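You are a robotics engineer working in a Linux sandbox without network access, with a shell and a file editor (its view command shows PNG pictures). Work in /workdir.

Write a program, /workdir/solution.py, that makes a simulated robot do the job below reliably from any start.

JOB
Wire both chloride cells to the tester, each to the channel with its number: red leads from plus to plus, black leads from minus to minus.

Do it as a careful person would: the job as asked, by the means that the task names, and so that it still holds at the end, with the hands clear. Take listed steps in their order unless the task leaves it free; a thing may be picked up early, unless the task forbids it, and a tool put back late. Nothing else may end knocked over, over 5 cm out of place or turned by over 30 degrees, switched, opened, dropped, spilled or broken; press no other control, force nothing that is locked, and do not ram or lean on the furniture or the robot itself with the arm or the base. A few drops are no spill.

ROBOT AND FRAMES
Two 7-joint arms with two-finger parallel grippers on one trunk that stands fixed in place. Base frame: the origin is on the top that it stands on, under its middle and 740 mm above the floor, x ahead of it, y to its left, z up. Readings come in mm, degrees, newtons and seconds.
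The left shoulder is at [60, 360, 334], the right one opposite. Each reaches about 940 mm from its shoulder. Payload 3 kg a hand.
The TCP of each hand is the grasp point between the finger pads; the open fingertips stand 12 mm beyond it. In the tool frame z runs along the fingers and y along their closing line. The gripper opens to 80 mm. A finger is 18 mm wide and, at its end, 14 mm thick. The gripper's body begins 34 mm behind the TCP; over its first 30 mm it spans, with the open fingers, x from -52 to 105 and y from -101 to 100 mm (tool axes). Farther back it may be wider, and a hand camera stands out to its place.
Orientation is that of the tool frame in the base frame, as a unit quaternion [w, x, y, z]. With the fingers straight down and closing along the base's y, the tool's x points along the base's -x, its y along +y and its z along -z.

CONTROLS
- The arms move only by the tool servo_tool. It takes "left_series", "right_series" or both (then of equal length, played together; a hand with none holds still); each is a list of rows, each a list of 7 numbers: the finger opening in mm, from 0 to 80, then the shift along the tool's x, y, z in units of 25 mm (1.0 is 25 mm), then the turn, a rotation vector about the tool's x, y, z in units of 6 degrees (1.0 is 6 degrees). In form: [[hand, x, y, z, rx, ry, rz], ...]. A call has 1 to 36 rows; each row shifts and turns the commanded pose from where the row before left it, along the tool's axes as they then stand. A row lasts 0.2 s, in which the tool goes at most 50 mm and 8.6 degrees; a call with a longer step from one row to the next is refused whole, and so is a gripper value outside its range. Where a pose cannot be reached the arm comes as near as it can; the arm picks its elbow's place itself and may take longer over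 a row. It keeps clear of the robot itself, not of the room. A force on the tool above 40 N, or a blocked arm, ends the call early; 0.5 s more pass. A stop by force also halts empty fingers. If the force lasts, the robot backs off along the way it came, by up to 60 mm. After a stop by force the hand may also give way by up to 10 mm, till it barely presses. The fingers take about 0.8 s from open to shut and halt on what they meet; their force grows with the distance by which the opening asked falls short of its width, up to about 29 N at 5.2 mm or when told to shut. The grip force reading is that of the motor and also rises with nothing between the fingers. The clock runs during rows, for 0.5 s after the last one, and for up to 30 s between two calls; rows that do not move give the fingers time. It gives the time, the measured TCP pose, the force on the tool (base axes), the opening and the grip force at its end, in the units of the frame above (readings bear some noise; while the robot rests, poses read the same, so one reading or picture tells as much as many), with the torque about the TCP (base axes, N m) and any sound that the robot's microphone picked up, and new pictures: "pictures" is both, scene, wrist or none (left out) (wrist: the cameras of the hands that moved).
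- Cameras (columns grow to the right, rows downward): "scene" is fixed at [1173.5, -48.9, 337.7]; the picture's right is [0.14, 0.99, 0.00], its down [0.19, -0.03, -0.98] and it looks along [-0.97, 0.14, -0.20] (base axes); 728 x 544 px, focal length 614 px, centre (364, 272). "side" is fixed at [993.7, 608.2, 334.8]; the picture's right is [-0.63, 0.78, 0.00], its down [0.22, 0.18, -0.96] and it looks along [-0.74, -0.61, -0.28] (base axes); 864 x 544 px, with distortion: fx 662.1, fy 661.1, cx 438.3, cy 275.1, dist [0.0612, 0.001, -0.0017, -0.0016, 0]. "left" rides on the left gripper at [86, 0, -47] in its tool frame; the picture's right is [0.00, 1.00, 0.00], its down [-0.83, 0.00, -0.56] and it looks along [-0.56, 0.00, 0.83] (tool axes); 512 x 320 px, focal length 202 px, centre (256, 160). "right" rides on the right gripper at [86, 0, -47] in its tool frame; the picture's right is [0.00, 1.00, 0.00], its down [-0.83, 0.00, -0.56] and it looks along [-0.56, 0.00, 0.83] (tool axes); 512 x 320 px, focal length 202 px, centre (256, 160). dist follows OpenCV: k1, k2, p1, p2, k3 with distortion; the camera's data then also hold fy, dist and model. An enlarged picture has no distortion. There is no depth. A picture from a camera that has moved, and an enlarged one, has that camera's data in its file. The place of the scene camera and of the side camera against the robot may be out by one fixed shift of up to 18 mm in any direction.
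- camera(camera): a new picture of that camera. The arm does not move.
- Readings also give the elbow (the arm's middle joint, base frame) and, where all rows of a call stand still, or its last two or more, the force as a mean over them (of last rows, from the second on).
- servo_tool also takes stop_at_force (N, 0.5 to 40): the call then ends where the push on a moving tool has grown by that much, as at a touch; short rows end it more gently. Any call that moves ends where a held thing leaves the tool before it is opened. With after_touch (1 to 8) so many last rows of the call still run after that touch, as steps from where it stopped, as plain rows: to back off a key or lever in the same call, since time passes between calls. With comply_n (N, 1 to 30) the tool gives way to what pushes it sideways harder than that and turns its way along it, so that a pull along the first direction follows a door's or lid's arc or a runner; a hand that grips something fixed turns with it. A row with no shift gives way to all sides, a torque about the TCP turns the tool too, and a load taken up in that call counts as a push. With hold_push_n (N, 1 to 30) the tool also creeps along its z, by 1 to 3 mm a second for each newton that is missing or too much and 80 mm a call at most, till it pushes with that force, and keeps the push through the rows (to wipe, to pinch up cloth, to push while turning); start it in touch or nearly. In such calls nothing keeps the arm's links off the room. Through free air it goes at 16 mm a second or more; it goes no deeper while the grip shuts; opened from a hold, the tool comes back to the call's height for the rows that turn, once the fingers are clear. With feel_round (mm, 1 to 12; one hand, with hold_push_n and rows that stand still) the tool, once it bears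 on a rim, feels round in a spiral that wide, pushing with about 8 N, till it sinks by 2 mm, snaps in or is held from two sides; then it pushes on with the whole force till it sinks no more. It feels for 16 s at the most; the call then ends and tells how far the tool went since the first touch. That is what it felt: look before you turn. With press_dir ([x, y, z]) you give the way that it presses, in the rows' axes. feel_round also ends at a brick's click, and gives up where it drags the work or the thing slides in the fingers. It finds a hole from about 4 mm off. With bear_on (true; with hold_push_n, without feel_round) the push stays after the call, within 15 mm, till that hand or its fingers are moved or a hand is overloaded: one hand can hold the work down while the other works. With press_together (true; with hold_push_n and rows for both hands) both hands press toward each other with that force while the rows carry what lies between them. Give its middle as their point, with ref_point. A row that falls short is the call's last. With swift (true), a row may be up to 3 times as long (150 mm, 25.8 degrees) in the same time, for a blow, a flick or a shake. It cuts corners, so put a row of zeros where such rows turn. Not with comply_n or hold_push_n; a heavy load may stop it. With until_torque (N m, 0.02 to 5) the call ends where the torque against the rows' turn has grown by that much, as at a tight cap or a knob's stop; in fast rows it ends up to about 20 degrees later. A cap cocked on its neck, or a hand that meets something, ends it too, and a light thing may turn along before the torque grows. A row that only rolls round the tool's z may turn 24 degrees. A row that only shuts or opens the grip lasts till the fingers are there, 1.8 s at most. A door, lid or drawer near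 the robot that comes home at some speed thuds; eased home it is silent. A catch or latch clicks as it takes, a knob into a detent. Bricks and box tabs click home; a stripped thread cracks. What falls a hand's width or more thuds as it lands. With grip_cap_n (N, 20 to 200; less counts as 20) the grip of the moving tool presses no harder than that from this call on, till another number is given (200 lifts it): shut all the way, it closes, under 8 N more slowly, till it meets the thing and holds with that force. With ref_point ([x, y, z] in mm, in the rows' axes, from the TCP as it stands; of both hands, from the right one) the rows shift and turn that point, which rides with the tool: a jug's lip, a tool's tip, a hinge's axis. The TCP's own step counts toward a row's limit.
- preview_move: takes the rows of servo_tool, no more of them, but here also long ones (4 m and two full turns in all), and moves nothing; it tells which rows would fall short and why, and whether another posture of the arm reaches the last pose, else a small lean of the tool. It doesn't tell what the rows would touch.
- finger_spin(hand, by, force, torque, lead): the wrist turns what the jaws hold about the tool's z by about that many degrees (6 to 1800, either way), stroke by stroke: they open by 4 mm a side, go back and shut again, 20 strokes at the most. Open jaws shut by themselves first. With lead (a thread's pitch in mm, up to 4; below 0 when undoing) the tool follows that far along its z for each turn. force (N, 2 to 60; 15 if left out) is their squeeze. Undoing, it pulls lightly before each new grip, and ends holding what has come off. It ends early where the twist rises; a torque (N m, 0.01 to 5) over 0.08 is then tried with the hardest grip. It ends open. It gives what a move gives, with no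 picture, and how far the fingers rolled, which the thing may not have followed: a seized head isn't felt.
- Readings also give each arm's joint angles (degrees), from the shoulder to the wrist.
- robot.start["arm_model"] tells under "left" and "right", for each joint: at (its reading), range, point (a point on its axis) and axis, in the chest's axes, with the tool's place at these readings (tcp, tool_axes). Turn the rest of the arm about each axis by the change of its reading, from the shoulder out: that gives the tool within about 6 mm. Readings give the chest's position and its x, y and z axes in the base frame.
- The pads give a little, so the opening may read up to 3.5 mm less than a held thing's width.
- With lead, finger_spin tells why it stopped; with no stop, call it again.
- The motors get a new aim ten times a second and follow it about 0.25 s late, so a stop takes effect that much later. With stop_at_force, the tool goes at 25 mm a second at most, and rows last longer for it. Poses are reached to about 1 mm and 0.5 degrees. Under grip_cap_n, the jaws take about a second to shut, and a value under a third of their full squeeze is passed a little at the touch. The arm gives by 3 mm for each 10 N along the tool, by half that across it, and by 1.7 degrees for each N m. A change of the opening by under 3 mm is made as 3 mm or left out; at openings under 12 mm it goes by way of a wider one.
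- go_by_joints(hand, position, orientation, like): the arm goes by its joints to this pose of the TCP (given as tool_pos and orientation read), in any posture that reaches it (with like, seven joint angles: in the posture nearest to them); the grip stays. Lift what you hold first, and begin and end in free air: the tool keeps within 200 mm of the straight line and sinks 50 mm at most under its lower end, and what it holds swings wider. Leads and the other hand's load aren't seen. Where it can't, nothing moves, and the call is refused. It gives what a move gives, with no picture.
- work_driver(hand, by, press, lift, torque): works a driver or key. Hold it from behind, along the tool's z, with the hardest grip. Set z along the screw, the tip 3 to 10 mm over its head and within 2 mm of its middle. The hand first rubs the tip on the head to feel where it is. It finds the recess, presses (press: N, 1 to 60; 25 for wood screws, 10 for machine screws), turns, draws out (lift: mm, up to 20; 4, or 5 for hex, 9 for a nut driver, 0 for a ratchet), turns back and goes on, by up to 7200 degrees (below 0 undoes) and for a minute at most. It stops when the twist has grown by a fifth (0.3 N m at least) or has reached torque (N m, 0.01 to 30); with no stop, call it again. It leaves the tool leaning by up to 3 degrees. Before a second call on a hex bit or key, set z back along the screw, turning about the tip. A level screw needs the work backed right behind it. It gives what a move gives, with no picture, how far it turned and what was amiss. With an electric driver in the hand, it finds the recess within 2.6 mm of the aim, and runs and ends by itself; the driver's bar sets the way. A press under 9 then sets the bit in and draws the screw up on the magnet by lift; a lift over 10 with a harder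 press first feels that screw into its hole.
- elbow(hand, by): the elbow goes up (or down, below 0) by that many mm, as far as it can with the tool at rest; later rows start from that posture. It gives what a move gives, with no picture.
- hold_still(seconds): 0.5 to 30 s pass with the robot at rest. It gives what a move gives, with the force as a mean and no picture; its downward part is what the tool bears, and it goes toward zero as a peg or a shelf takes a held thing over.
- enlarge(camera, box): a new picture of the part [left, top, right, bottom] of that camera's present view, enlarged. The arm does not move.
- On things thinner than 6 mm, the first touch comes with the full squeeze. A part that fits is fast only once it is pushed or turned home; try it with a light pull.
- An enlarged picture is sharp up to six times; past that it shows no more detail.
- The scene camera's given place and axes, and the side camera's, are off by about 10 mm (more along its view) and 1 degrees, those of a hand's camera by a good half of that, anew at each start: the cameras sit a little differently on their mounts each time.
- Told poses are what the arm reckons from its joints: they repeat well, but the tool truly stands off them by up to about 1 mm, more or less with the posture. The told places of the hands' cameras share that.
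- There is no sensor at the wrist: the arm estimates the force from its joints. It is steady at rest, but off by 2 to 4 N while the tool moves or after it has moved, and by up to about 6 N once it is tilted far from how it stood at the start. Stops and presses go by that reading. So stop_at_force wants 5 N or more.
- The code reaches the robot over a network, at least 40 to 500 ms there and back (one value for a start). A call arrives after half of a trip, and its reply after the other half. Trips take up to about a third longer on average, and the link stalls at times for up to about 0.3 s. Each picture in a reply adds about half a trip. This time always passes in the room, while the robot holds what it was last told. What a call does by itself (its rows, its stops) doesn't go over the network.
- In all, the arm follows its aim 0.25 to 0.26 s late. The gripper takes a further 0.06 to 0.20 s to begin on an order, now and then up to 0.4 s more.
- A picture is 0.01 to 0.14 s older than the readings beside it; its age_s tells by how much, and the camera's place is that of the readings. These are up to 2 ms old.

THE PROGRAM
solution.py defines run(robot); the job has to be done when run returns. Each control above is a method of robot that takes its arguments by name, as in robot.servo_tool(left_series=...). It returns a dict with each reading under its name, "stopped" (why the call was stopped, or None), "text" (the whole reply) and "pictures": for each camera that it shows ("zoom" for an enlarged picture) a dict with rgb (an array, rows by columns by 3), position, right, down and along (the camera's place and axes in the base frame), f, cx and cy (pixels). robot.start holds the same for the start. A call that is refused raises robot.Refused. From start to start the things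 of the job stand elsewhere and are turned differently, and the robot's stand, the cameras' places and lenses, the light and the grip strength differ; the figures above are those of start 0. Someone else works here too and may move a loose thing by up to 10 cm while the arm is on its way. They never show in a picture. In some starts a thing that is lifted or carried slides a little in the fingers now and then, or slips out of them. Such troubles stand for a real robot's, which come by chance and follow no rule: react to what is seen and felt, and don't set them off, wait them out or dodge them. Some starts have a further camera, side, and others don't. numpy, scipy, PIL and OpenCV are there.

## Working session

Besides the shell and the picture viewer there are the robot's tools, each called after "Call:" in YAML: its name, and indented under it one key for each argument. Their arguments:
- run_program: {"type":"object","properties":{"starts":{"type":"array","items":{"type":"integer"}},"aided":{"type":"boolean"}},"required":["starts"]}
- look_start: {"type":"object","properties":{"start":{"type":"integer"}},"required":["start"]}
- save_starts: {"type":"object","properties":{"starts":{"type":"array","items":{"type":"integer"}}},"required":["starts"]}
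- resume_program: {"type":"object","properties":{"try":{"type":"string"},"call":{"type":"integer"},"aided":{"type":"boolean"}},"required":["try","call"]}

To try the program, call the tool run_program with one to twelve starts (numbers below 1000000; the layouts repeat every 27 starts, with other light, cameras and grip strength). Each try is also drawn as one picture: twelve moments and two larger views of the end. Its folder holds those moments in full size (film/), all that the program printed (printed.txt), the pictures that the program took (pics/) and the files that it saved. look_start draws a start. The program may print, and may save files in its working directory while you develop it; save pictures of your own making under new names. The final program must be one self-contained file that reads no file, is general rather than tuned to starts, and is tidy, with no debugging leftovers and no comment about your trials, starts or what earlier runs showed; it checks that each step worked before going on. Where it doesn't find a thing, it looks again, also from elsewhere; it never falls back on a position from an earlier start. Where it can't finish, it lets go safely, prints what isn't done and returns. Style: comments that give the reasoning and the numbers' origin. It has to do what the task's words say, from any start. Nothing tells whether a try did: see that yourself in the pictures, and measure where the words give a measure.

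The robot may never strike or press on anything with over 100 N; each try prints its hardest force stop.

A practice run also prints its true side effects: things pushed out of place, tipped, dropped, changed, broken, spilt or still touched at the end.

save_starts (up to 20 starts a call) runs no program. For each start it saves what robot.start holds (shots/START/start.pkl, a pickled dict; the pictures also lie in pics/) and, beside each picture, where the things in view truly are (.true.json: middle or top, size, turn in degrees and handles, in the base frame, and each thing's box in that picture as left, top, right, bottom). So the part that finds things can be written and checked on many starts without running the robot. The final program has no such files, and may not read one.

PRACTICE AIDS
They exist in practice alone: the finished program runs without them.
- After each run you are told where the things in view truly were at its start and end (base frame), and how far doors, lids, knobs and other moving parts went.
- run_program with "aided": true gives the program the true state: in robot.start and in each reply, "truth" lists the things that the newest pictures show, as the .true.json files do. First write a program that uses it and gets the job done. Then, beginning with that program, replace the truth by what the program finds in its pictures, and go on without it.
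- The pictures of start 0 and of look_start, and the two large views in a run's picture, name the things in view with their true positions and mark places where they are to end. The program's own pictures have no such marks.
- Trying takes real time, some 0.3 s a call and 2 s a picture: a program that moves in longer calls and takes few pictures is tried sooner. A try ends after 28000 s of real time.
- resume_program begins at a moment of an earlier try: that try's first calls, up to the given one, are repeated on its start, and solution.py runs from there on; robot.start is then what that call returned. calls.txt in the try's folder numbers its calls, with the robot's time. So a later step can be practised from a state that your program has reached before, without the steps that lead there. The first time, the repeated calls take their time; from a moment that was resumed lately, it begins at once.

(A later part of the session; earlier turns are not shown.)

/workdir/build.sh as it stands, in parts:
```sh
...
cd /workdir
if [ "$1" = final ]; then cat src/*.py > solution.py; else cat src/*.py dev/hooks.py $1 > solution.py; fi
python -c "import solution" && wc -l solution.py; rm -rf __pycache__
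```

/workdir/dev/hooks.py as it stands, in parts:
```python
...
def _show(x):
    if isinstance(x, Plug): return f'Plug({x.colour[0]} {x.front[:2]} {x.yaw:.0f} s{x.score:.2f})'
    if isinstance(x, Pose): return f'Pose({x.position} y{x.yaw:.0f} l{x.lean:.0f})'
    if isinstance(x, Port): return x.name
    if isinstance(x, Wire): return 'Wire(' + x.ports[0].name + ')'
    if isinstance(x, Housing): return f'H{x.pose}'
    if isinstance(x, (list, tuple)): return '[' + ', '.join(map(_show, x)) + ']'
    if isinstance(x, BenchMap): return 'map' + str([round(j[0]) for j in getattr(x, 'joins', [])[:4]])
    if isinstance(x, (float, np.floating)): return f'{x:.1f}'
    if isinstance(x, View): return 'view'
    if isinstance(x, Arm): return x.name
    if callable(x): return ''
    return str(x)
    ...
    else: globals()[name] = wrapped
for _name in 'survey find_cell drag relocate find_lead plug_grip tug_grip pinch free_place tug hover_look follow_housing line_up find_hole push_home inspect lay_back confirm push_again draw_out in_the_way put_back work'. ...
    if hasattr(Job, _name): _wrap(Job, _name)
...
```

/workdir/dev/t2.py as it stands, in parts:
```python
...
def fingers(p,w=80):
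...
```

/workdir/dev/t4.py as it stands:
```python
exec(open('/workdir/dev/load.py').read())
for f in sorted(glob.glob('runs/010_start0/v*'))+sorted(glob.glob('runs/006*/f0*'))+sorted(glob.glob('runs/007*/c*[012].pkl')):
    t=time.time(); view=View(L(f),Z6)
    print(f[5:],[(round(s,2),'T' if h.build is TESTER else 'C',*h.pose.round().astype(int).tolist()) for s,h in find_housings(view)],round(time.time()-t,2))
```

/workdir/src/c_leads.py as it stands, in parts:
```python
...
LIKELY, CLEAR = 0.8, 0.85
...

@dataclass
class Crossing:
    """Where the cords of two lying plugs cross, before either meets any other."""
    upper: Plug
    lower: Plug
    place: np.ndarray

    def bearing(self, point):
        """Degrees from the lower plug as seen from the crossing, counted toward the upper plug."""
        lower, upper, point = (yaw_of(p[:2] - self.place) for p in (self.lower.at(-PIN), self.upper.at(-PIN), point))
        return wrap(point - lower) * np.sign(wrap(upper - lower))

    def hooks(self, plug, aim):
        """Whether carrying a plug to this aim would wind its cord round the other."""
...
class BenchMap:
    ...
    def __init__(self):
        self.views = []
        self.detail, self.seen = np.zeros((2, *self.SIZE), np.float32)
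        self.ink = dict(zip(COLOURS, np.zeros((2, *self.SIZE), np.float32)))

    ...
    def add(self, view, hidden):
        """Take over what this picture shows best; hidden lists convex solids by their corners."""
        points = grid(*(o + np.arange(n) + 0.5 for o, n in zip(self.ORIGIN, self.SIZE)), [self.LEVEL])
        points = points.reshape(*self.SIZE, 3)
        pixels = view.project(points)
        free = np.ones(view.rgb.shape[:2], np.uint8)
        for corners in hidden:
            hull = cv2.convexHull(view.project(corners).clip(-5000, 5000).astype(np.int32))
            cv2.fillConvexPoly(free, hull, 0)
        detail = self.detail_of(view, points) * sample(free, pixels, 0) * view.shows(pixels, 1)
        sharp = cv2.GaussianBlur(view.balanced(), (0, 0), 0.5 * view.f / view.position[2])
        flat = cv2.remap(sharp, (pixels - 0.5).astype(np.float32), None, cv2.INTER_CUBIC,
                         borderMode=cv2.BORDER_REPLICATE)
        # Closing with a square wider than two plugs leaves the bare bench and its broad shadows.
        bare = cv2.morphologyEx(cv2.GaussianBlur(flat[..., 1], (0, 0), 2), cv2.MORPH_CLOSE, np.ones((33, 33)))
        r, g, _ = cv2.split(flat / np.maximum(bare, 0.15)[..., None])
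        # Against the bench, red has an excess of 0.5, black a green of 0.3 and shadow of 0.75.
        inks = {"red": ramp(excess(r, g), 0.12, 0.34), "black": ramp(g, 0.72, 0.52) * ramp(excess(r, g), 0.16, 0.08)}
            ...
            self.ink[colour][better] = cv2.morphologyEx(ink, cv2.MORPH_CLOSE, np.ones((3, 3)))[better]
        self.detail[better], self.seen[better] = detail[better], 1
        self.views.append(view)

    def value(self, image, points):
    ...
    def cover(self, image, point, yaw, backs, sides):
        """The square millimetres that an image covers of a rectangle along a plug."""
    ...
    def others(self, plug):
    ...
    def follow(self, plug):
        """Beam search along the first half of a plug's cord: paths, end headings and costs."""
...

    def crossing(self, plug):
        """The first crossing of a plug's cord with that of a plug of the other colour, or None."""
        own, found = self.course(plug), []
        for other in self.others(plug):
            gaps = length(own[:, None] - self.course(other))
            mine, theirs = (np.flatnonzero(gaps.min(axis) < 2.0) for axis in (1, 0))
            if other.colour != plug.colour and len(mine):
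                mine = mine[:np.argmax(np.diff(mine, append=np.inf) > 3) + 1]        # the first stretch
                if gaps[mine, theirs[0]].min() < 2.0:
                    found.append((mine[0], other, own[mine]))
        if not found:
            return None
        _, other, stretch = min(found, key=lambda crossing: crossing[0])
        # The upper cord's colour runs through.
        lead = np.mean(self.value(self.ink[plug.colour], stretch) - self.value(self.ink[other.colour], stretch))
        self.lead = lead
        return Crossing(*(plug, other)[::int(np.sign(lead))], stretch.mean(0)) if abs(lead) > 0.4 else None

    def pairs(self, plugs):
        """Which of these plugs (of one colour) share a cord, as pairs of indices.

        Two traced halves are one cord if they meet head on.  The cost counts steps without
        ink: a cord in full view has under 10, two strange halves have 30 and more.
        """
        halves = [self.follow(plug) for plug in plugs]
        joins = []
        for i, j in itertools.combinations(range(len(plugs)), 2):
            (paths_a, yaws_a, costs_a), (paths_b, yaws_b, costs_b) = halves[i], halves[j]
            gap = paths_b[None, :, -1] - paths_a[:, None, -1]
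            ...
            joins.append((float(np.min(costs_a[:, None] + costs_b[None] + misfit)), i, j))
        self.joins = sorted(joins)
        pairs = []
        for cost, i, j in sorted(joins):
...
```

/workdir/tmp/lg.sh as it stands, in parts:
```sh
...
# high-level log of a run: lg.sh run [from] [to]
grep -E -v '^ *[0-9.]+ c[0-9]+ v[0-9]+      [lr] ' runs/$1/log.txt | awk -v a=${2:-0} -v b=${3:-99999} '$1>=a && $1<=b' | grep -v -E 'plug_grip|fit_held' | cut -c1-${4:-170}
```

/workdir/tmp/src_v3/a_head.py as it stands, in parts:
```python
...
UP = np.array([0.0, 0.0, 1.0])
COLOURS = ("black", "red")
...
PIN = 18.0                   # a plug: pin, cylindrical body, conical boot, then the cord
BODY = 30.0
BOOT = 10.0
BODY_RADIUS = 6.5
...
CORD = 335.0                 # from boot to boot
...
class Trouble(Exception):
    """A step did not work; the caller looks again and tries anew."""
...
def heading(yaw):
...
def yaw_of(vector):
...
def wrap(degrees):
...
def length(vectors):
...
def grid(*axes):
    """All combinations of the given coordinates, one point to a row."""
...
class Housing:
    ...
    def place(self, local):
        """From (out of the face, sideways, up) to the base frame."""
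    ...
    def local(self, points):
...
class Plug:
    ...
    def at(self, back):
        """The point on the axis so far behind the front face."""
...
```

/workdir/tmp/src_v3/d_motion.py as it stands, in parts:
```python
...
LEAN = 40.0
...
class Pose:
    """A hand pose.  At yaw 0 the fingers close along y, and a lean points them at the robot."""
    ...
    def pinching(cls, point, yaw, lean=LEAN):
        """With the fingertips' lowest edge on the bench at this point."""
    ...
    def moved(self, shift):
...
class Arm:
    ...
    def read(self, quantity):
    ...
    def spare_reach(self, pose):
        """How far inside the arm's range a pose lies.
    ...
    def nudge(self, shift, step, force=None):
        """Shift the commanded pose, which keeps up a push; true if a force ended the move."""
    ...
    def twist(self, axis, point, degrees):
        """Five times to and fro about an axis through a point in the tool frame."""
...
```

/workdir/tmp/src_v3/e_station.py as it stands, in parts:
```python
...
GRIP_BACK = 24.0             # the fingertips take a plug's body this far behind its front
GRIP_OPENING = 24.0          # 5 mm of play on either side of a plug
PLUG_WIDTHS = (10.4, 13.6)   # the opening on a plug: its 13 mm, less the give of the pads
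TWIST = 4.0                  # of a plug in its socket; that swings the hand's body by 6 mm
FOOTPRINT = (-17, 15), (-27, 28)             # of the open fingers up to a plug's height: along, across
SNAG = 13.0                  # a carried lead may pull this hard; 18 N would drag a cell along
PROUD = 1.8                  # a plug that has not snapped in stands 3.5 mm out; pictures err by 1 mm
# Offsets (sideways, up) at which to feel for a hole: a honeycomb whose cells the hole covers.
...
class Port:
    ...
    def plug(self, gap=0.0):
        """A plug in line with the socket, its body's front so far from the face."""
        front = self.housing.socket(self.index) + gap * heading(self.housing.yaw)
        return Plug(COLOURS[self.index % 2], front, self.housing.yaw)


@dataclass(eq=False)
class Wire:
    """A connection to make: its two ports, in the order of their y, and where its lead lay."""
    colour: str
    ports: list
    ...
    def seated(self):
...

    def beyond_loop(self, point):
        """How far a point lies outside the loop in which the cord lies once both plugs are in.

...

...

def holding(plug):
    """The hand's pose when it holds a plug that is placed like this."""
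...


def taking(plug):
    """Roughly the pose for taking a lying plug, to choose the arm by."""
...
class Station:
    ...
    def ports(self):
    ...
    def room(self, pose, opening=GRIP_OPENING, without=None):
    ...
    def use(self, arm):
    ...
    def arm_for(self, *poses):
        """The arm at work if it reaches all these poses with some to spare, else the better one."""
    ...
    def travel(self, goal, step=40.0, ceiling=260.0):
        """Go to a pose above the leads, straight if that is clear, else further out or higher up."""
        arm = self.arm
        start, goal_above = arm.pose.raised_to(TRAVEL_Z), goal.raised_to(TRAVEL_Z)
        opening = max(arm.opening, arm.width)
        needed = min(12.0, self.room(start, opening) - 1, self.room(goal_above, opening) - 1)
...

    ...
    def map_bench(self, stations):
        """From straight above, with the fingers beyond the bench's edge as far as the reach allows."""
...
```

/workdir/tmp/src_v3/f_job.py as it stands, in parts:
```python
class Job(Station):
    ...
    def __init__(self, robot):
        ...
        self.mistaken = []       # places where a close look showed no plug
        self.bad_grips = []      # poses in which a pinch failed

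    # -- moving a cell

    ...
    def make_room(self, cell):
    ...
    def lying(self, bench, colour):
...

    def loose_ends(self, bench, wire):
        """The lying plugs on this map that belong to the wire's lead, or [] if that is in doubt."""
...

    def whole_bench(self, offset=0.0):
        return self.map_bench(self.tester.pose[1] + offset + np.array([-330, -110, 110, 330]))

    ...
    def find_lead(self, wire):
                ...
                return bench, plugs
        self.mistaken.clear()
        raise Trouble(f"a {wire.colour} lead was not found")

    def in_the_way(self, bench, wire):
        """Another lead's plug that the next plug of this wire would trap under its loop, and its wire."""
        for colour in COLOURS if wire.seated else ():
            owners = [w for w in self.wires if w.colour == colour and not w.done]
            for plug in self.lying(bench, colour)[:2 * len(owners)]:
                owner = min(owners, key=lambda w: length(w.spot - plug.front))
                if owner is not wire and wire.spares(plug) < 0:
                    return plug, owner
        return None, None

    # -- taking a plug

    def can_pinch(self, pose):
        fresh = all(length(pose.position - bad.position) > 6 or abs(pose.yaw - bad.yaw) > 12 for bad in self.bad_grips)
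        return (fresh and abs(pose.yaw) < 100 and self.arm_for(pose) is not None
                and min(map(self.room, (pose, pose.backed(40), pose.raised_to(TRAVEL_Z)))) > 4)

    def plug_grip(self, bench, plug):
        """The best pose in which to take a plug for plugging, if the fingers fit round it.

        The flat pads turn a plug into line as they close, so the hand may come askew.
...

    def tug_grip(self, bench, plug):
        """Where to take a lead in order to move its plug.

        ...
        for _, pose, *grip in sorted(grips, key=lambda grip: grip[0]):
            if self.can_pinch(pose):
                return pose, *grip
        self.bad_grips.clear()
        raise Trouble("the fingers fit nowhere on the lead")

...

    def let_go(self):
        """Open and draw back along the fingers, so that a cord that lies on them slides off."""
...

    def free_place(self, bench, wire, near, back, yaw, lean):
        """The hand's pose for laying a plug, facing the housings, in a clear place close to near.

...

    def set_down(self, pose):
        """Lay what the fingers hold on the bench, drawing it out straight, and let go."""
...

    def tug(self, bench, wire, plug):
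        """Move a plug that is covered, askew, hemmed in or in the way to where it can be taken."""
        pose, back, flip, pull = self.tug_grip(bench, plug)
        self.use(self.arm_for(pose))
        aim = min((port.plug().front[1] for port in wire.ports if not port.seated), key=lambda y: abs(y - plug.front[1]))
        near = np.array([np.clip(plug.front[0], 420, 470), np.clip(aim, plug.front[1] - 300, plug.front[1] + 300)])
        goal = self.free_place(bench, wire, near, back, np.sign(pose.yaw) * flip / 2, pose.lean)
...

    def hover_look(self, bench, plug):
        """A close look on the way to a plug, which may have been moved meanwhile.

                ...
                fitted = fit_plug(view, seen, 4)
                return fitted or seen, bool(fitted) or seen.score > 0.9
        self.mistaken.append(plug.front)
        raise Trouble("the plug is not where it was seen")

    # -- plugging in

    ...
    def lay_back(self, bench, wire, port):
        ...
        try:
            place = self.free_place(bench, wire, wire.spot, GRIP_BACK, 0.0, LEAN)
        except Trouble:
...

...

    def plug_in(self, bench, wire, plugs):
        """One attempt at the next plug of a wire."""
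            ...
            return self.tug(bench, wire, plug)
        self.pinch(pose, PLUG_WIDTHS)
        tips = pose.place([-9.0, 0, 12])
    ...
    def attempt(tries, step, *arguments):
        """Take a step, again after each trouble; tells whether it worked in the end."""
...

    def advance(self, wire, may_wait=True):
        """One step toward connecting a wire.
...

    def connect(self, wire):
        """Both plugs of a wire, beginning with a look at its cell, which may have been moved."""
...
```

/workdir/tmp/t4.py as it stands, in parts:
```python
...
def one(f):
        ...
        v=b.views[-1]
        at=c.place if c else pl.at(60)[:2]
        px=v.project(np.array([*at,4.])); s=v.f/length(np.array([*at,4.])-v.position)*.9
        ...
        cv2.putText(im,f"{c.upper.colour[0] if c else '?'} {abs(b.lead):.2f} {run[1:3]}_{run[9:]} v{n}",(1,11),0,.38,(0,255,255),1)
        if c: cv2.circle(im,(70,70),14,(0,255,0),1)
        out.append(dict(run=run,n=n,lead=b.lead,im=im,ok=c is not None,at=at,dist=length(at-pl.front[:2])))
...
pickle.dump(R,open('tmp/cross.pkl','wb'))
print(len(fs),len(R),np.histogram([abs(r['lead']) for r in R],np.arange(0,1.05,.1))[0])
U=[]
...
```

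View /workdir/tmp/o.png

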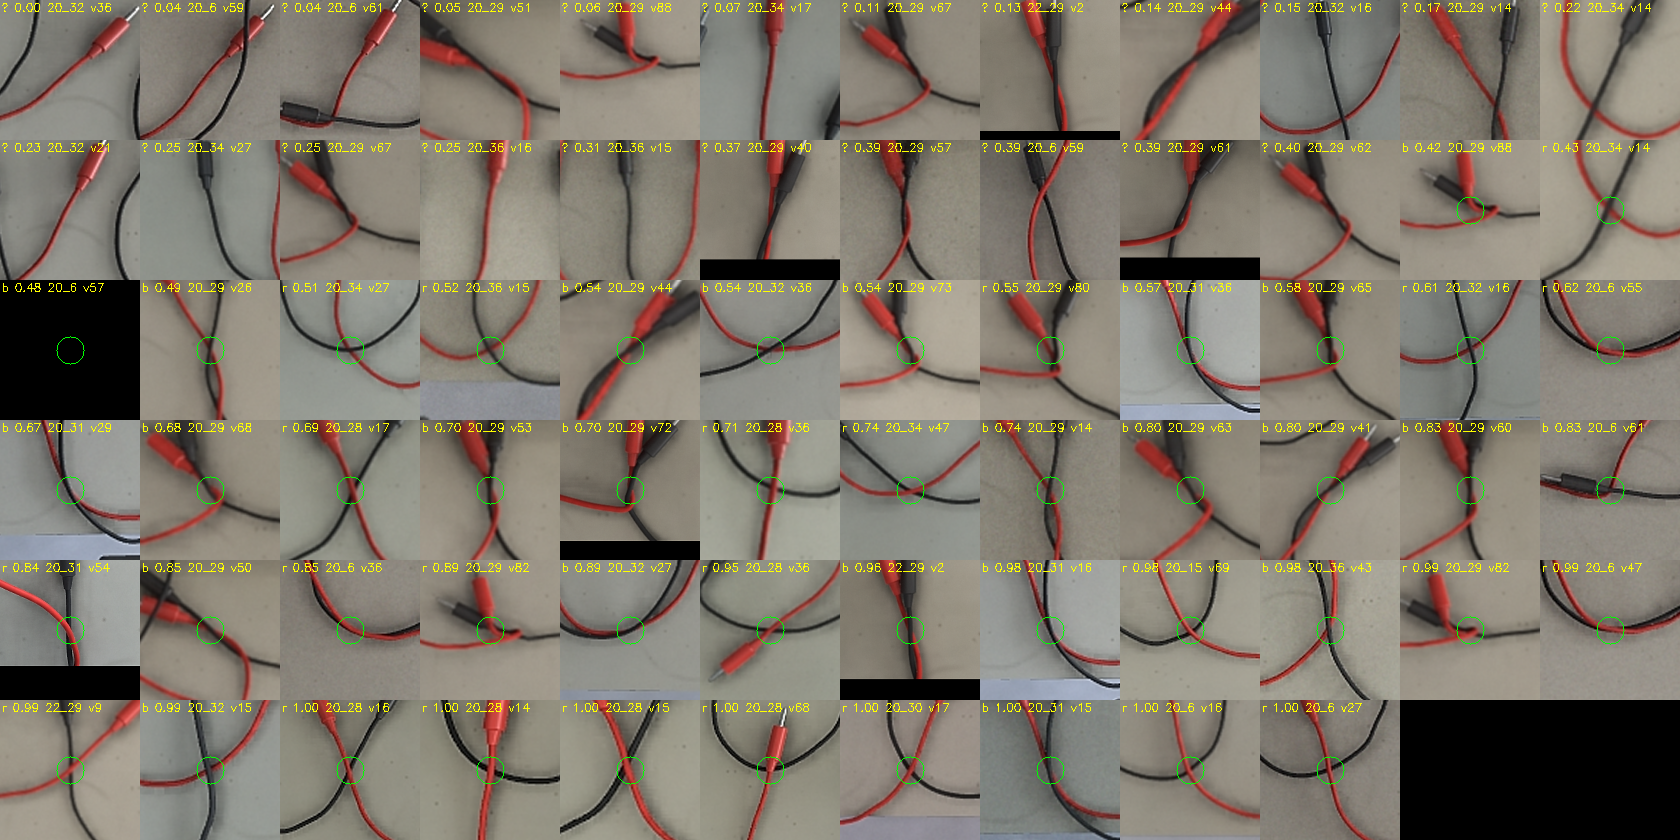

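```bash
cd /workdir && python - <<'E'
p='src/c_leads.py'; s=open(p).read()
a=s.index('    def crossing(self, plug):'); b=s.index('    def pairs(self, plugs):')
s=s[:a]+'''    def crossing(self, plug):
        """The first crossing of a plug's cord with that of a plug of the other colour, or None."""
        own, found = self.course(plug), []
        for other in self.others(plug):
            gaps = length(own[:, None] - self.course(other))
            # Where cords come within their 4 mm of thickness, the nearest approach within the next 25 mm.
            near = np.argwhere(gaps < 4)
            if other.colour != plug.colour and len(near):
                first = near[np.all(near < near.min(0) + 25, 1)]
                places = min(first, key=lambda k: gaps[tuple(k)], default=None)
                if places is not None and gaps[tuple(places)] < 2.5:
                    found.append({plug.colour: (plug, places[0]), other.colour: (other, places[1])})
        if not found:
            return None
        first = min(found, key=lambda ends: ends[plug.colour][1])
        (red, at), (black, _) = first["red"], first["black"]
        # Blur spreads red over a black cord, but keeps its sum across the cord.
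        course = self.course(red)
        across = np.gradient(course, axis=0)[:, None, ::-1] * [1, -1] * np.arange(-8, 9)[:, None]
        widths = np.interp(np.arange(len(course)), [BODY, BODY + BOOT], [2 * BODY_RADIUS, 4])
        redness = self.value(self.redness, course[:, None] + across).sum(1) / widths
        share = redness[max(at - 5, 0):at + 6].min() / np.median(redness)
        self.lead = share
        if 0.55 < share < 0.7 or self.value(self.seen, course[at:at + 1])[0] < 1:
            return None
        return Crossing(*((red, black) if share > 0.55 else (black, red)), course[at])

'''+s[b:]
s=s.replace("self.detail, self.seen = np.zeros((2, *self.SIZE), np.float32)","self.detail, self.seen, self.redness = np.zeros((3, *self.SIZE), np.float32)")
s=s.replace("self.detail[better], self.seen[better] = detail[better], 1","self.detail[better], self.seen[better], self.redness[better] = detail[better], 1, np.maximum(r - g, 0)[better]")
open(p,'w').write(s)
p='tmp/t4.py'; s=open(p).read()
s=s.replace("np.arange(0,1.05,.1)","np.arange(0,1.35,.1)").replace("at=c.place if c else pl.at(60)[:2]","at=b.at")
s=s.replace("[:96]","[:108]").replace("if c: cv2.circle","cv2.circle")
open(p,'w').write(s)
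E
sed -i 's/        self.lead = share/        self.lead = share; self.at = course[at]/' src/c_leads.py
time python tmp/t4.py
```

```text
533 197 [33 49 11  9  2  2  2  2  5 10 29 29 10]
49
real	2m18.937s
user	4m17.486s
sys	0m16.361s
```

View /workdir/tmp/o.png

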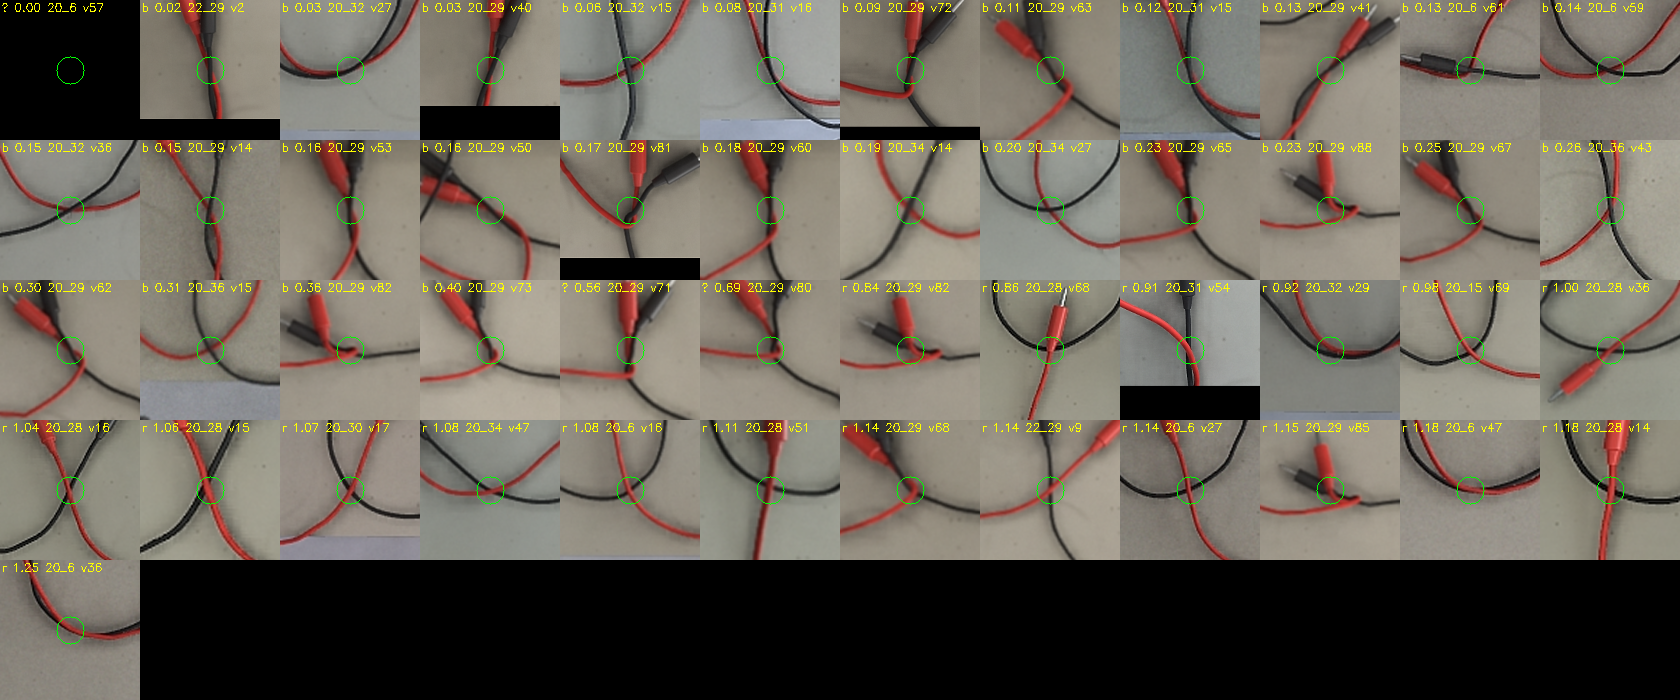

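```bash
cd /workdir && python - <<'E'
p='src/c_leads.py'; s=open(p).read()
a=s.index('    def crossing(self, plug):'); b=s.index('    def pairs(self, plugs):')
s=s[:a]+'''    def crossing(self, plug):
        """The first crossing of a plug's cord with that of a plug of the other colour, or None."""
        own, found = self.course(plug), []
        for other in self.others(plug):
            # How far along either course they meet; a slanting crossing is up to 15 mm long.
            meetings = np.argwhere(length(own[:, None] - self.course(other)) < 1.0)
            if other.colour != plug.colour and len(meetings) and meetings[0, 1] < meetings[:, 1].min() + 15:
                found.append(dict(zip((plug.colour, other.colour), zip((plug, other), meetings[0]))))
        if not found:
            return None
        first = min(found, key=lambda ends: ends[plug.colour][1])
        (red, at), (black, _) = first["red"], first["black"]
        # Blur spreads red over a black cord but keeps its sum across the cord.  That falls
        # below 0.4 of the usual where the red cord is covered and stays above 0.8 on top.
        course = self.course(red)
        across = np.gradient(course, axis=0)[:, None, ::-1] * [1, -1] * np.arange(-8, 9)[:, None]
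        widths = np.interp(np.arange(len(course)), [BODY, BODY + BOOT], [2 * BODY_RADIUS, 4])
        redness = self.value(self.redness, course[:, None] + across).sum(1) / widths
        stretch = slice(max(at - 4, 0), at + 8)
        share = redness[stretch].min() / max(np.median(redness), 0.01)
        self.lead = share; self.at = course[at]
        if 0.5 < share < 0.7 or self.value(self.seen, course[stretch]).min() < 0.99:
            return None
        return Crossing(*((red, black) if share > 0.5 else (black, red)), course[at])

'''+s[b:]
open(p,'w').write(s)
E
time python tmp/t4.py
```

```text
533 201 [37 48  9  9  4  0  0  2  5 11 27 29 16]
45
real	2m23.618s
user	4m26.205s
sys	0m16.983s
```

View /workdir/tmp/o.png

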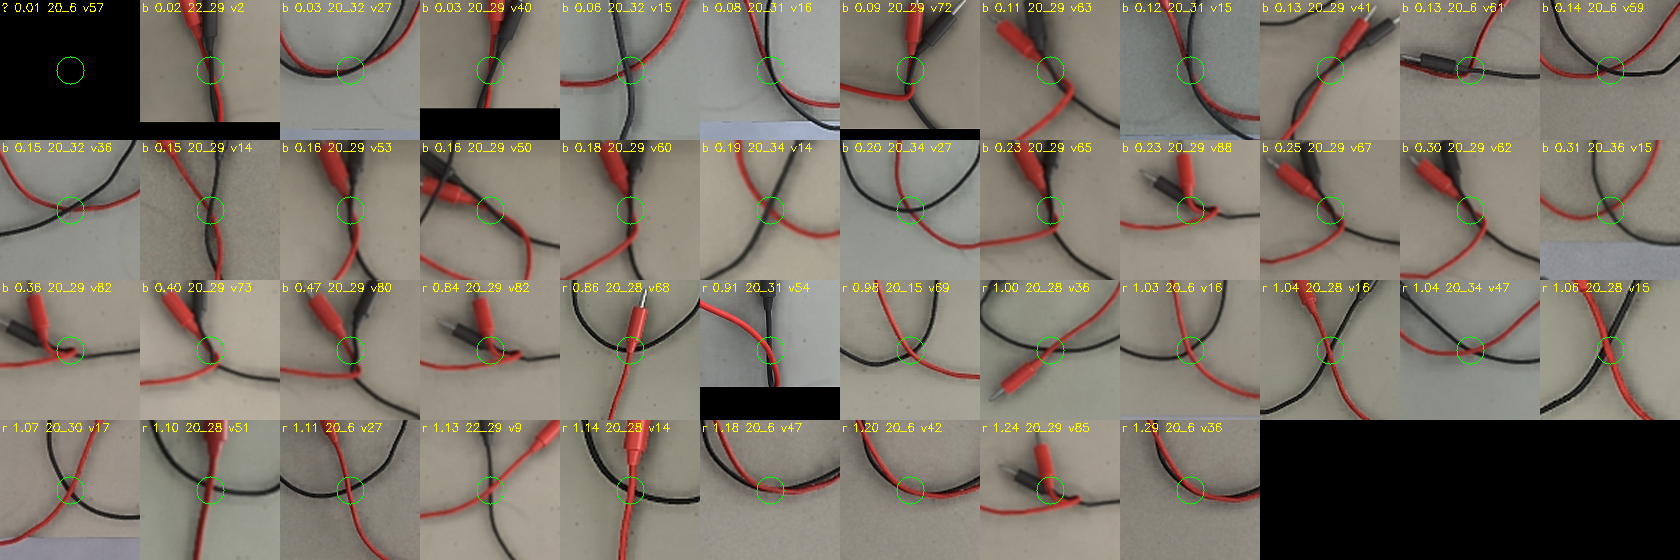

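```bash
cd /workdir && python - <<'E'
def sub(p,*pairs):
    s=open(p).read()
    for a,b in pairs:
        assert s.count(a)==1,(s.count(a),a)
        s=s.replace(a,b)
    open(p,'w').write(s)
def between(p,a,b,new):
    s=open(p).read(); i=s.index(a); j=s.index(b,i); open(p,'w').write(s[:i]+new+s[j:])
sub('src/c_leads.py',("        self.lead = share; self.at = course[at]\n",""),("        self.joins = sorted(joins)\n",""),
("""        for other in self.others(plug):
            # How far along either course they meet; a slanting crossing is up to 15 mm long.
            meetings = np.argwhere(length(own[:, None] - self.course(other)) < 1.0)
            if other.colour != plug.colour and len(meetings) and meetings[0, 1]""",
"""        for other in (other for other in self.others(plug) if other.colour != plug.colour):
            # How far along either course they meet; a slanting crossing is up to 15 mm long.
            meetings = np.argwhere(length(own[:, None] - self.course(other)) < 1.0)
            if len(meetings) and meetings[0, 1]"""),
("below 0.4 of the usual where the red cord is covered and stays above 0.8 on top.","below half of the usual where the red cord is covered, and stays above 0.7 on top."))
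sub('src/e_station.py',
("GRIP_OPENING = 24.0          # 5 mm of play on either side of a plug\n","GRIP_OPENING = 24.0          # 5 mm of play on either side of a plug\nPIN_OPENING = 12.0           # 4 mm on either side of a pin\n"),
("FOOTPRINT = (-17, 15), (-27, 28)             # of the open fingers up to a plug's height: along, across\n",
 "FOOTPRINT = (-17, 15), (-27, 28)             # of the open fingers up to a plug's height: along, across\nPIN_FOOTPRINT = (-10, 11), (-20, 21)         # the same at a pin\n"),
("SNAG = 13.0                  # a carried lead may pull this hard; 18 N would drag a cell along","SNAG = 9.0                   # a carried lead may pull this hard; 10 N across a plug swing its cell round"),
("""        return Plug(COLOURS[self.index % 2], front, self.housing.yaw)
""","""        return Plug(COLOURS[self.index % 2], front, self.housing.yaw)

    def spares(self, plug):
        \"\"\"By how much a cord that hangs from here, 130 mm far, misses a lying plug and the fingers.\"\"\"
        out, aside, _ = self.housing.local(plug.at(BODY / 2)) - self.housing.local(self.plug().front)
        return np.hypot(max(out - 130, 0), aside) - 32
"""),
("""    def beyond_loop(self, point):""","""    def port_for(self, plug):
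        \"\"\"The ends keep their order along y, so that the cord gets no twist.\"\"\"
        free = [port for port in self.ports if not port.seated]
        return free[-1] if plug.front[1] > self.spot[1] else free[0]

    def beyond_loop(self, point):"""),
("""def holding(plug):""","""@dataclass
class Grip:
    \"\"\"A way to take a lead in order to move its plug.\"\"\"
    pose: Pose
    back: float              # along the lead from the plug's front; below 0 on the pin
    yaw: float = 0.0         # the hand's yaw for laying it down
    pull: float = 0.0        # by which the plug comes out from under the cords on it
    along: float = 0.0       # the lead's yaw there


def holding(plug):"""))
p='src/f_job.py'
sub(p,("        self.bad_grips = []      # poses in which a pinch failed\n","        self.bad_grips = []      # poses in which a pinch failed\n        self.lift_offs = 0\n"))
between(p,"    def loose_ends(self","    def whole_bench",'''    def owner(self, plug):
        wires = [wire for wire in self.wires if wire.colour == plug.colour and not wire.done]
        return min(wires, key=lambda wire: length(wire.spot - plug.front), default=None)

    def loose_ends(self, bench, wire):
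        """The lying plugs on this map that belong to the wire's lead, or [] if that is in doubt."""
        wires = [w for w in self.wires if w.colour == wire.colour and not w.done]
        loose = self.lying(bench, wire.colour)[:6]
        owners = [None] * len(loose) + [w for w in wires for _ in w.seated]
        ends = loose + [port.plug() for w in wires for port in w.seated]
        leads = {}
        for pair in bench.pairs(ends):
            owner = next((owners[k] for k in pair if owners[k]), None)
            if owner is None:    # an untouched lead goes to the wire to which it lies nearer
                spot = np.mean([ends[k].front for k in pair], 0)
                owner = min((w for w in wires if not w.seated), key=lambda w: length(w.spot - spot), default=None)
            leads.setdefault(owner, pair)
        if wire in leads:
            return [loose[k] for k in leads[wire] if k < len(loose)]
        # Where the cord cannot be traced, the lead has the plugs that its twin leaves over.
        if len(bench.views) > 1 and all(w in leads for w in wires if w is not wire):
            taken = [k for w in wires for k in leads.get(w, ())]
            return [plug for k, plug in enumerate(loose) if k not in taken and plug.score > CLEAR][:2 - len(wire.seated)]
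        return []

''')
between(p,"        self.mistaken.clear()\n","    # -- taking a plug",'''        self.mistaken.clear()
        if wire.seated:
            self.reel_in(self.map_bench([wire.seated[0].plug().front[1]]), wire.seated[0])
        raise Trouble(f"a {wire.colour} plug was not found")

    def in_the_way(self, bench, wire, port):
        """Another lead's plug that would come to lie under this wire's cord once this port is plugged."""
        return next((plug for colour in COLOURS for plug in self.lying(bench, colour)
                     if plug.score > CLEAR and self.owner(plug) not in (wire, None)
                     and (wire if wire.seated else port).spares(plug) < 0), None)

    def askew(self, bench, wire, plug):
        """A lying plug's yaw, counted so that turning it back by as much leaves no curl in its cord.

        From the seated plug, the cord is to bend by half a turn toward the free port, so its
        middle runs within half a turn of that way.
        """
        if not wire.seated or abs(plug.yaw) < 60:
            return plug.yaw
        due = bench.follow(plug)[1][0] - plug.yaw + (90 if wire.ports[0].seated else -90)
        return wrap(plug.yaw + due) - due

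''')
between(p,"    def tug_grip(self","    def let_go(self",'''    def tug_grip(self, bench, wire, plug, lifting=False):
        """Where to take a lead in order to move its plug.

        Near the plug is best, for there the stiff cord steers it, but never inside a loop,
        which would catch on the fingers.  To be lifted, the plug itself has to be taken,
        by its pin if another plug lies beside its body.
        """
        foreign, cord, askew = bench.foreign(plug), bench.follow(plug)[0][0], self.askew(bench, wire, plug)
        places = [(back, plug.at(back), plug.yaw) for back in (-22, -12, -2, 8, 18, 26)]
        places += [(BODY + BOOT + k * bench.STEP, np.array([*cord[k], 0]), yaw_of(cord[k + 1] - cord[k - 1]))
                   for k in range(2, 32, 2) if not lifting]
        grips, pull = [], 0.0
        for back, point, yaw in places:
            if back > 0:
                ways = [(point, skew, FOOTPRINT) for skew in (0, 15, -15, 30, -30)]
            else:
                ways = [(point + aside * heading(yaw + 90), 0, PIN_FOOTPRINT) for aside in (0, -2, 2) if lifting and back == -12]
            looped = any(w.beyond_loop(point) < 10 for w in self.wires if w.done)
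            for middle, skew, footprint in ways:
                cost = 3 * bench.cover(foreign, middle, yaw + skew, *footprint) + abs(back - 18) + 300 * looped + abs(skew) / 2
                for flip, lean in itertools.product((0, 180), (0.0, 20.0, LEAN)):
                    pose = Pose.pinching(middle, wrap(yaw + skew + flip), lean)
                    due = pose.yaw - skew - askew - wrap(yaw - plug.yaw)     # but the hand turns only so far
                    grip = Grip(pose, back, np.clip(due, -90, 90), pull, yaw)
                    grips.append((cost + abs(due - grip.yaw) / 4 + abs(lean - 20) / 4, grip))
            if not lifting and bench.cover(foreign, point, yaw, (-5, 6), (-12, 13)) > 15:
                pull = back + PIN + 20
        for _, grip in sorted(grips, key=lambda grip: grip[0]):
            if self.can_pinch(grip.pose):
                return grip
        self.bad_grips.clear()
        raise Trouble("the fingers fit nowhere on the lead")

    def pinch(self, pose, widths=(1, 25), opening=GRIP_OPENING):
        """Come down until the fingertips touch the bench, and close on something of these widths."""
        self.use(self.arm_for(pose))
        arm = self.arm
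        arm.opening = opening
        self.travel(pose.moved(12 * UP), step=25.0)
        touched = arm.nudge(pose.position - 6 * UP - arm.pose.position, 2.5, force=6)
        if touched and arm.pose.position[2] < pose.position[2] + 3:
            arm.grip(0)
            if widths[0] < arm.width < widths[1]:
                return
        self.bad_grips.append(pose)
        self.let_go()
        raise Trouble("the fingers did not get hold of the lead")

''')
between(p,"    def free_place(self","    def set_down(self",'''    def free_place(self, bench, wire, near, grip, allowed=lambda front: True):
        """The hand's pose for laying a plug, facing the housings, in a clear place close to near."""
        places, ink = [], sum(bench.ink.values()) + 0.3 * (1 - bench.seen)
        loops = [w for w in self.wires if (w.seated or w.clearings) and w is not wire]
        for x, y in grid(np.arange(340, 540, 14), near[1] + np.arange(-224, 225, 14)):
            plug = Plug(wire.colour, np.array([x, y, BODY_RADIUS]), 0.0)
            span = max([length(port.plug().at(BODY + BOOT) - plug.at(BODY + BOOT)) for port in wire.seated], default=0)
            # The cord needs 90 mm for its two bends, and the bench ends at 590 mm.
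            if span < CORD - 90 and x + max(grip.back, BODY) < 570 and allowed(plug.front):
                # When let go, a plug springs up to 25 mm aside.
                trapped = sum(max(25 - loop.spares(plug), 0) for loop in loops)
                cost = bench.cover(ink, plug.front, 0, (-20, 60), (-36, 37)) / 2 + length(plug.front[:2] - near[:2])
                places.append((cost + 10 * trapped, plug))
        for _, plug in sorted(places, key=lambda place: place[0]):
            pose = Pose.pinching(plug.at(grip.back), grip.yaw, grip.pose.lean)
            if min(self.room(holding(plug)), self.room(pose)) > 25 and self.arm.spare_reach(pose) > 0:
                wire.spot = plug.front
                return pose
        raise Trouble("there is no free place for a plug")

''')
between(p,"    def tug(self","    def hover_look(self",'''    def tangle(self, bench, plug):
        """The plug's first crossing, unless so many were undone that the pictures must have misled."""
        crossing = bench.crossing(plug) if self.lift_offs < 8 else None
        return crossing if crossing and self.owner(crossing.upper) else None

    def lift_off(self, bench, crossing):
        """Undo a crossing by carrying the upper plug over the lower one.

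        Cords that are hooked together follow any pull, so this is the only way to part them.
        """
        self.lift_offs += 1
        wire = self.owner(crossing.upper)
        grip = self.tug_grip(bench, wire, self.hover_look(bench, crossing.upper)[0], lifting=True)
        self.use(self.arm_for(grip.pose))
        goal = self.free_place(bench, wire, crossing.lower.front, grip, lambda front: -150 < crossing.bearing(front) < -20)
        self.pinch(grip.pose, opening=PIN_OPENING if grip.back < 0 else GRIP_OPENING)
        self.set_down(goal)

    def tug(self, bench, wire, plug):
        """Move a plug that is covered, askew, hemmed in or in the way to where it can be taken."""
        aim, crossing = wire.port_for(plug).plug().front, self.tangle(bench, plug)
        if crossing and (length(crossing.place - plug.front[:2]) < 100 or crossing.hooks(plug, aim)):
            return self.lift_off(bench, crossing)
        grip = self.tug_grip(bench, wire, plug)
        self.use(self.arm_for(grip.pose))
        near = np.array([np.clip(plug.front[0], 420, 470), np.clip(aim[1], plug.front[1] - 300, plug.front[1] + 300)])
        goal = self.free_place(bench, wire, near, grip)
        self.pinch(grip.pose)
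        self.draw(grip.pull * heading(grip.along))
        self.set_down(goal)

    def draw(self, pull):
        """Draw what the fingers hold along the bench, as far as the hand has room."""
        shares = [k for k in (1.0, 0.7, 0.4) if self.can_pinch(self.arm.pose.moved(k * pull))]
        if shares and pull.any():
            self.arm.nudge(shares[0] * pull + 5 * UP, 6.0, force=SNAG)

    def reel_in(self, bench, port):
        """Draw a hidden end into the open by its cord, which is traced from the seated end."""
        cord = bench.follow(port.plug())[0][0]
        for k in (31, 27, 23):           # it reaches the bench after about 110 mm
            yaw = yaw_of(cord[k + 1] - cord[k - 1])
            pose = Pose.pinching(cord[k], wrap(2 * yaw) / 2, 20.0)
            if self.can_pinch(pose):
                self.pinch(pose)
                self.draw(-90 * heading(yaw))
                return self.let_go()

''')
sub(p,("""        arm = self.arm
        arm.opening = 80.0
        poses = [Pose.pinching(plug.at(GRIP_BACK)""","""        arm = self.arm
        arm.opening = 80.0
        poses = [Pose.pinching(plug.at(GRIP_BACK)"""),
("""                return fitted or seen, bool(fitted) or seen.score > 0.9
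""","""                return fitted or seen, bool(fitted) or seen.score > 0.9
        # From here a hanging cord may hide it, but then two thirds of its place show ink.
        if plug.score > 0.9 and bench.cover(sum(bench.ink.values()), plug.front, plug.yaw, (0, 30), (-5, 6)) > 220:
            return plug, False
"""),
("place = self.free_place(bench, wire, wire.spot, GRIP_BACK, 0.0, LEAN)","place = self.free_place(bench, wire, wire.spot, Grip(arm.pose, GRIP_BACK))"),
("""        self.use(self.arm_for(pose))
        arm = self.arm
        arm.opening = opening""","""        arm = self.arm
        arm.opening = opening"""),
("""            if self.can_pinch(pose):
                self.pinch(pose)""","""            if self.can_pinch(pose):
                self.use(self.arm_for(pose))
                self.pinch(pose)"""),
("""        wire = self.owner(crossing.upper)
""","""        wire = self.owner(crossing.upper)
        self.use(self.arm_for(taking(crossing.upper)) or self.arm)
"""))
between(p,"    def plug_in(self","        self.pinch(pose, PLUG_WIDTHS)",'''    def plug_in(self, bench, wire, plug):
        """One attempt at a plug, or else at laying it out for the next attempt."""
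        port = wire.port_for(plug)
        arm = self.arm_for(taking(plug), holding(port.plug()), holding(port.plug(PIN + 42)))
        self.use(arm or self.arm_for(taking(plug)) or self.arm)
        plug, clear = self.hover_look(bench, plug)
        crossing = self.tangle(bench, plug)
        if crossing and crossing.hooks(plug, port.plug().front):
            return self.lift_off(bench, crossing)
        pose = self.plug_grip(bench, plug) if clear and arm and abs(self.askew(bench, wire, plug)) < 180 else None
        if pose is None or arm.spare_reach(pose) < -10:
            return self.tug(bench, wire, plug)
''')
between(p,"    def advance(self","    def connect(self",'''    def choose(self, bench, wire, plugs):
        """Which of a lead's two loose plugs goes in first."""
        def drawbacks(plug, left):
            port, crossing = wire.port_for(plug), self.tangle(bench, plug)
            others = [w for w in self.wires if w is not wire]
            return (self.in_the_way(bench, wire, port) is not None,
                    self.plug_grip(bench, plug) is None or bool(crossing and crossing.hooks(plug, port.plug().front)),
                    # The plug left lying should be clear of the other cords' places, and it is
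                    # disturbed least if the two end about 150 mm apart.
                    any(place.spares(left) < 0 for w in others for place in ([w] if w.seated else w.ports)),
                    abs(length(port.plug().front - left.front) - 150))

        return min(zip(plugs, plugs[::-1]), key=lambda pair: drawbacks(*pair))[0] if len(plugs) == 2 else plugs[0]

    def advance(self, wire, first=None):
        """One step toward connecting a wire, beginning with the plug first if one is given.

        A cord that is plugged in hangs in the air.  A plug taken from under it would hook it
        over the fingers, so what it will cover is first plugged in or moved.
        """
        self.make_room(wire.cell)
        bench, plugs = self.find_lead(wire)
        plug = min(plugs, key=lambda p: length(p.front - first.front)) if first else self.choose(bench, wire, plugs)
        blocker = self.in_the_way(bench, wire, wire.port_for(plug)) if wire.clearings < 6 else None
        if blocker is None:
            return self.plug_in(bench, wire, plug)
        wire.clearings += 1
        other = self.owner(blocker)
        if first is None and self.in_the_way(bench, other, other.port_for(blocker)) is None:
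            return self.advance(other, blocker)
        self.use(self.arm_for(taking(blocker)) or self.arm)
        self.tug(bench, other, self.hover_look(bench, blocker)[0])

''')
sub('dev/hooks.py',("put_back work'","put_back work lift_off reel_in choose tangle'"),
("    if isinstance(x, Port):","    if isinstance(x, Grip): return f'Grip({_show(x.pose)} b{x.back:.0f} y{x.yaw:.0f} p{x.pull:.0f})'\n    if isinstance(x, Crossing): return f'X({x.upper.colour} on top at {x.place})'\n    if isinstance(x, Port):"),
("return 'map' + str([round(j[0]) for j in getattr(x, 'joins', [])[:4]])","return ''"))
E
sed -i "s/grep -v -E 'plug_grip|fit_held'/grep -v -E 'plug_grip|fit_held|loose_ends|follow_housing|(in_the_way|tangle|confirm|find_hole|pinch|relocate) .*-> None|inspect .*-> -?[01]\\\\.|push_home.*True'/" tmp/lg.sh; cat tmp/lg.sh; grep -B2 'did not get hold' runs/020_start28/log.txt | head -3 | cut -c1-150; tmp/ll.sh 020_start28 276 281 130;  ./build.sh
```

```text
#!/bin/bash
# high-level log of a run: lg.sh run [from] [to]
grep -E -v '^ *[0-9.]+ c[0-9]+ v[0-9]+      [lr] ' runs/$1/log.txt | awk -v a=${2:-0} -v b=${3:-99999} '$1>=a && $1<=b' | grep -v -E 'plug_grip|fit_held|loose_ends|follow_housing|(in_the_way|tangle|confirm|find_hole|pinch|relocate) .*-> None|inspect .*-> -?[01]\.|push_home.*True' | cut -c1-${4:-170}
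 281.3 c161 v47      r grip<let_go<pinch 3 [520.2 -70.6  18.7] y95.6 l20.2 w24.1 F [ 0.  -0.1  1.1]  
 282.6 c162 v47      r move<let_go<pinch 4 [518.8 -56.7  56.1] y95.6 l20.2 w24.1 F [-0.6 -0.5 -1. ]  
 282.6 c162 v47 pinch [Pose([520.1 -69.9  14.4] y96 l20), [2, 25]] !! the fingers did not get hold of the lead
 278.5 c159 v47      r move<travel<pinch 9 [520.5 -70.3  24.1] y95.6 l20.3 w24.1 F [-0.5 -0.5  0. ]  
 280.1 c160 v47      r nudge<pinch 7 [520.4 -69.7  18.6] y95.6 l20.2 w24.1 F [-0.3 -0.1  0.9] STOP6 
1808 solution.py
```

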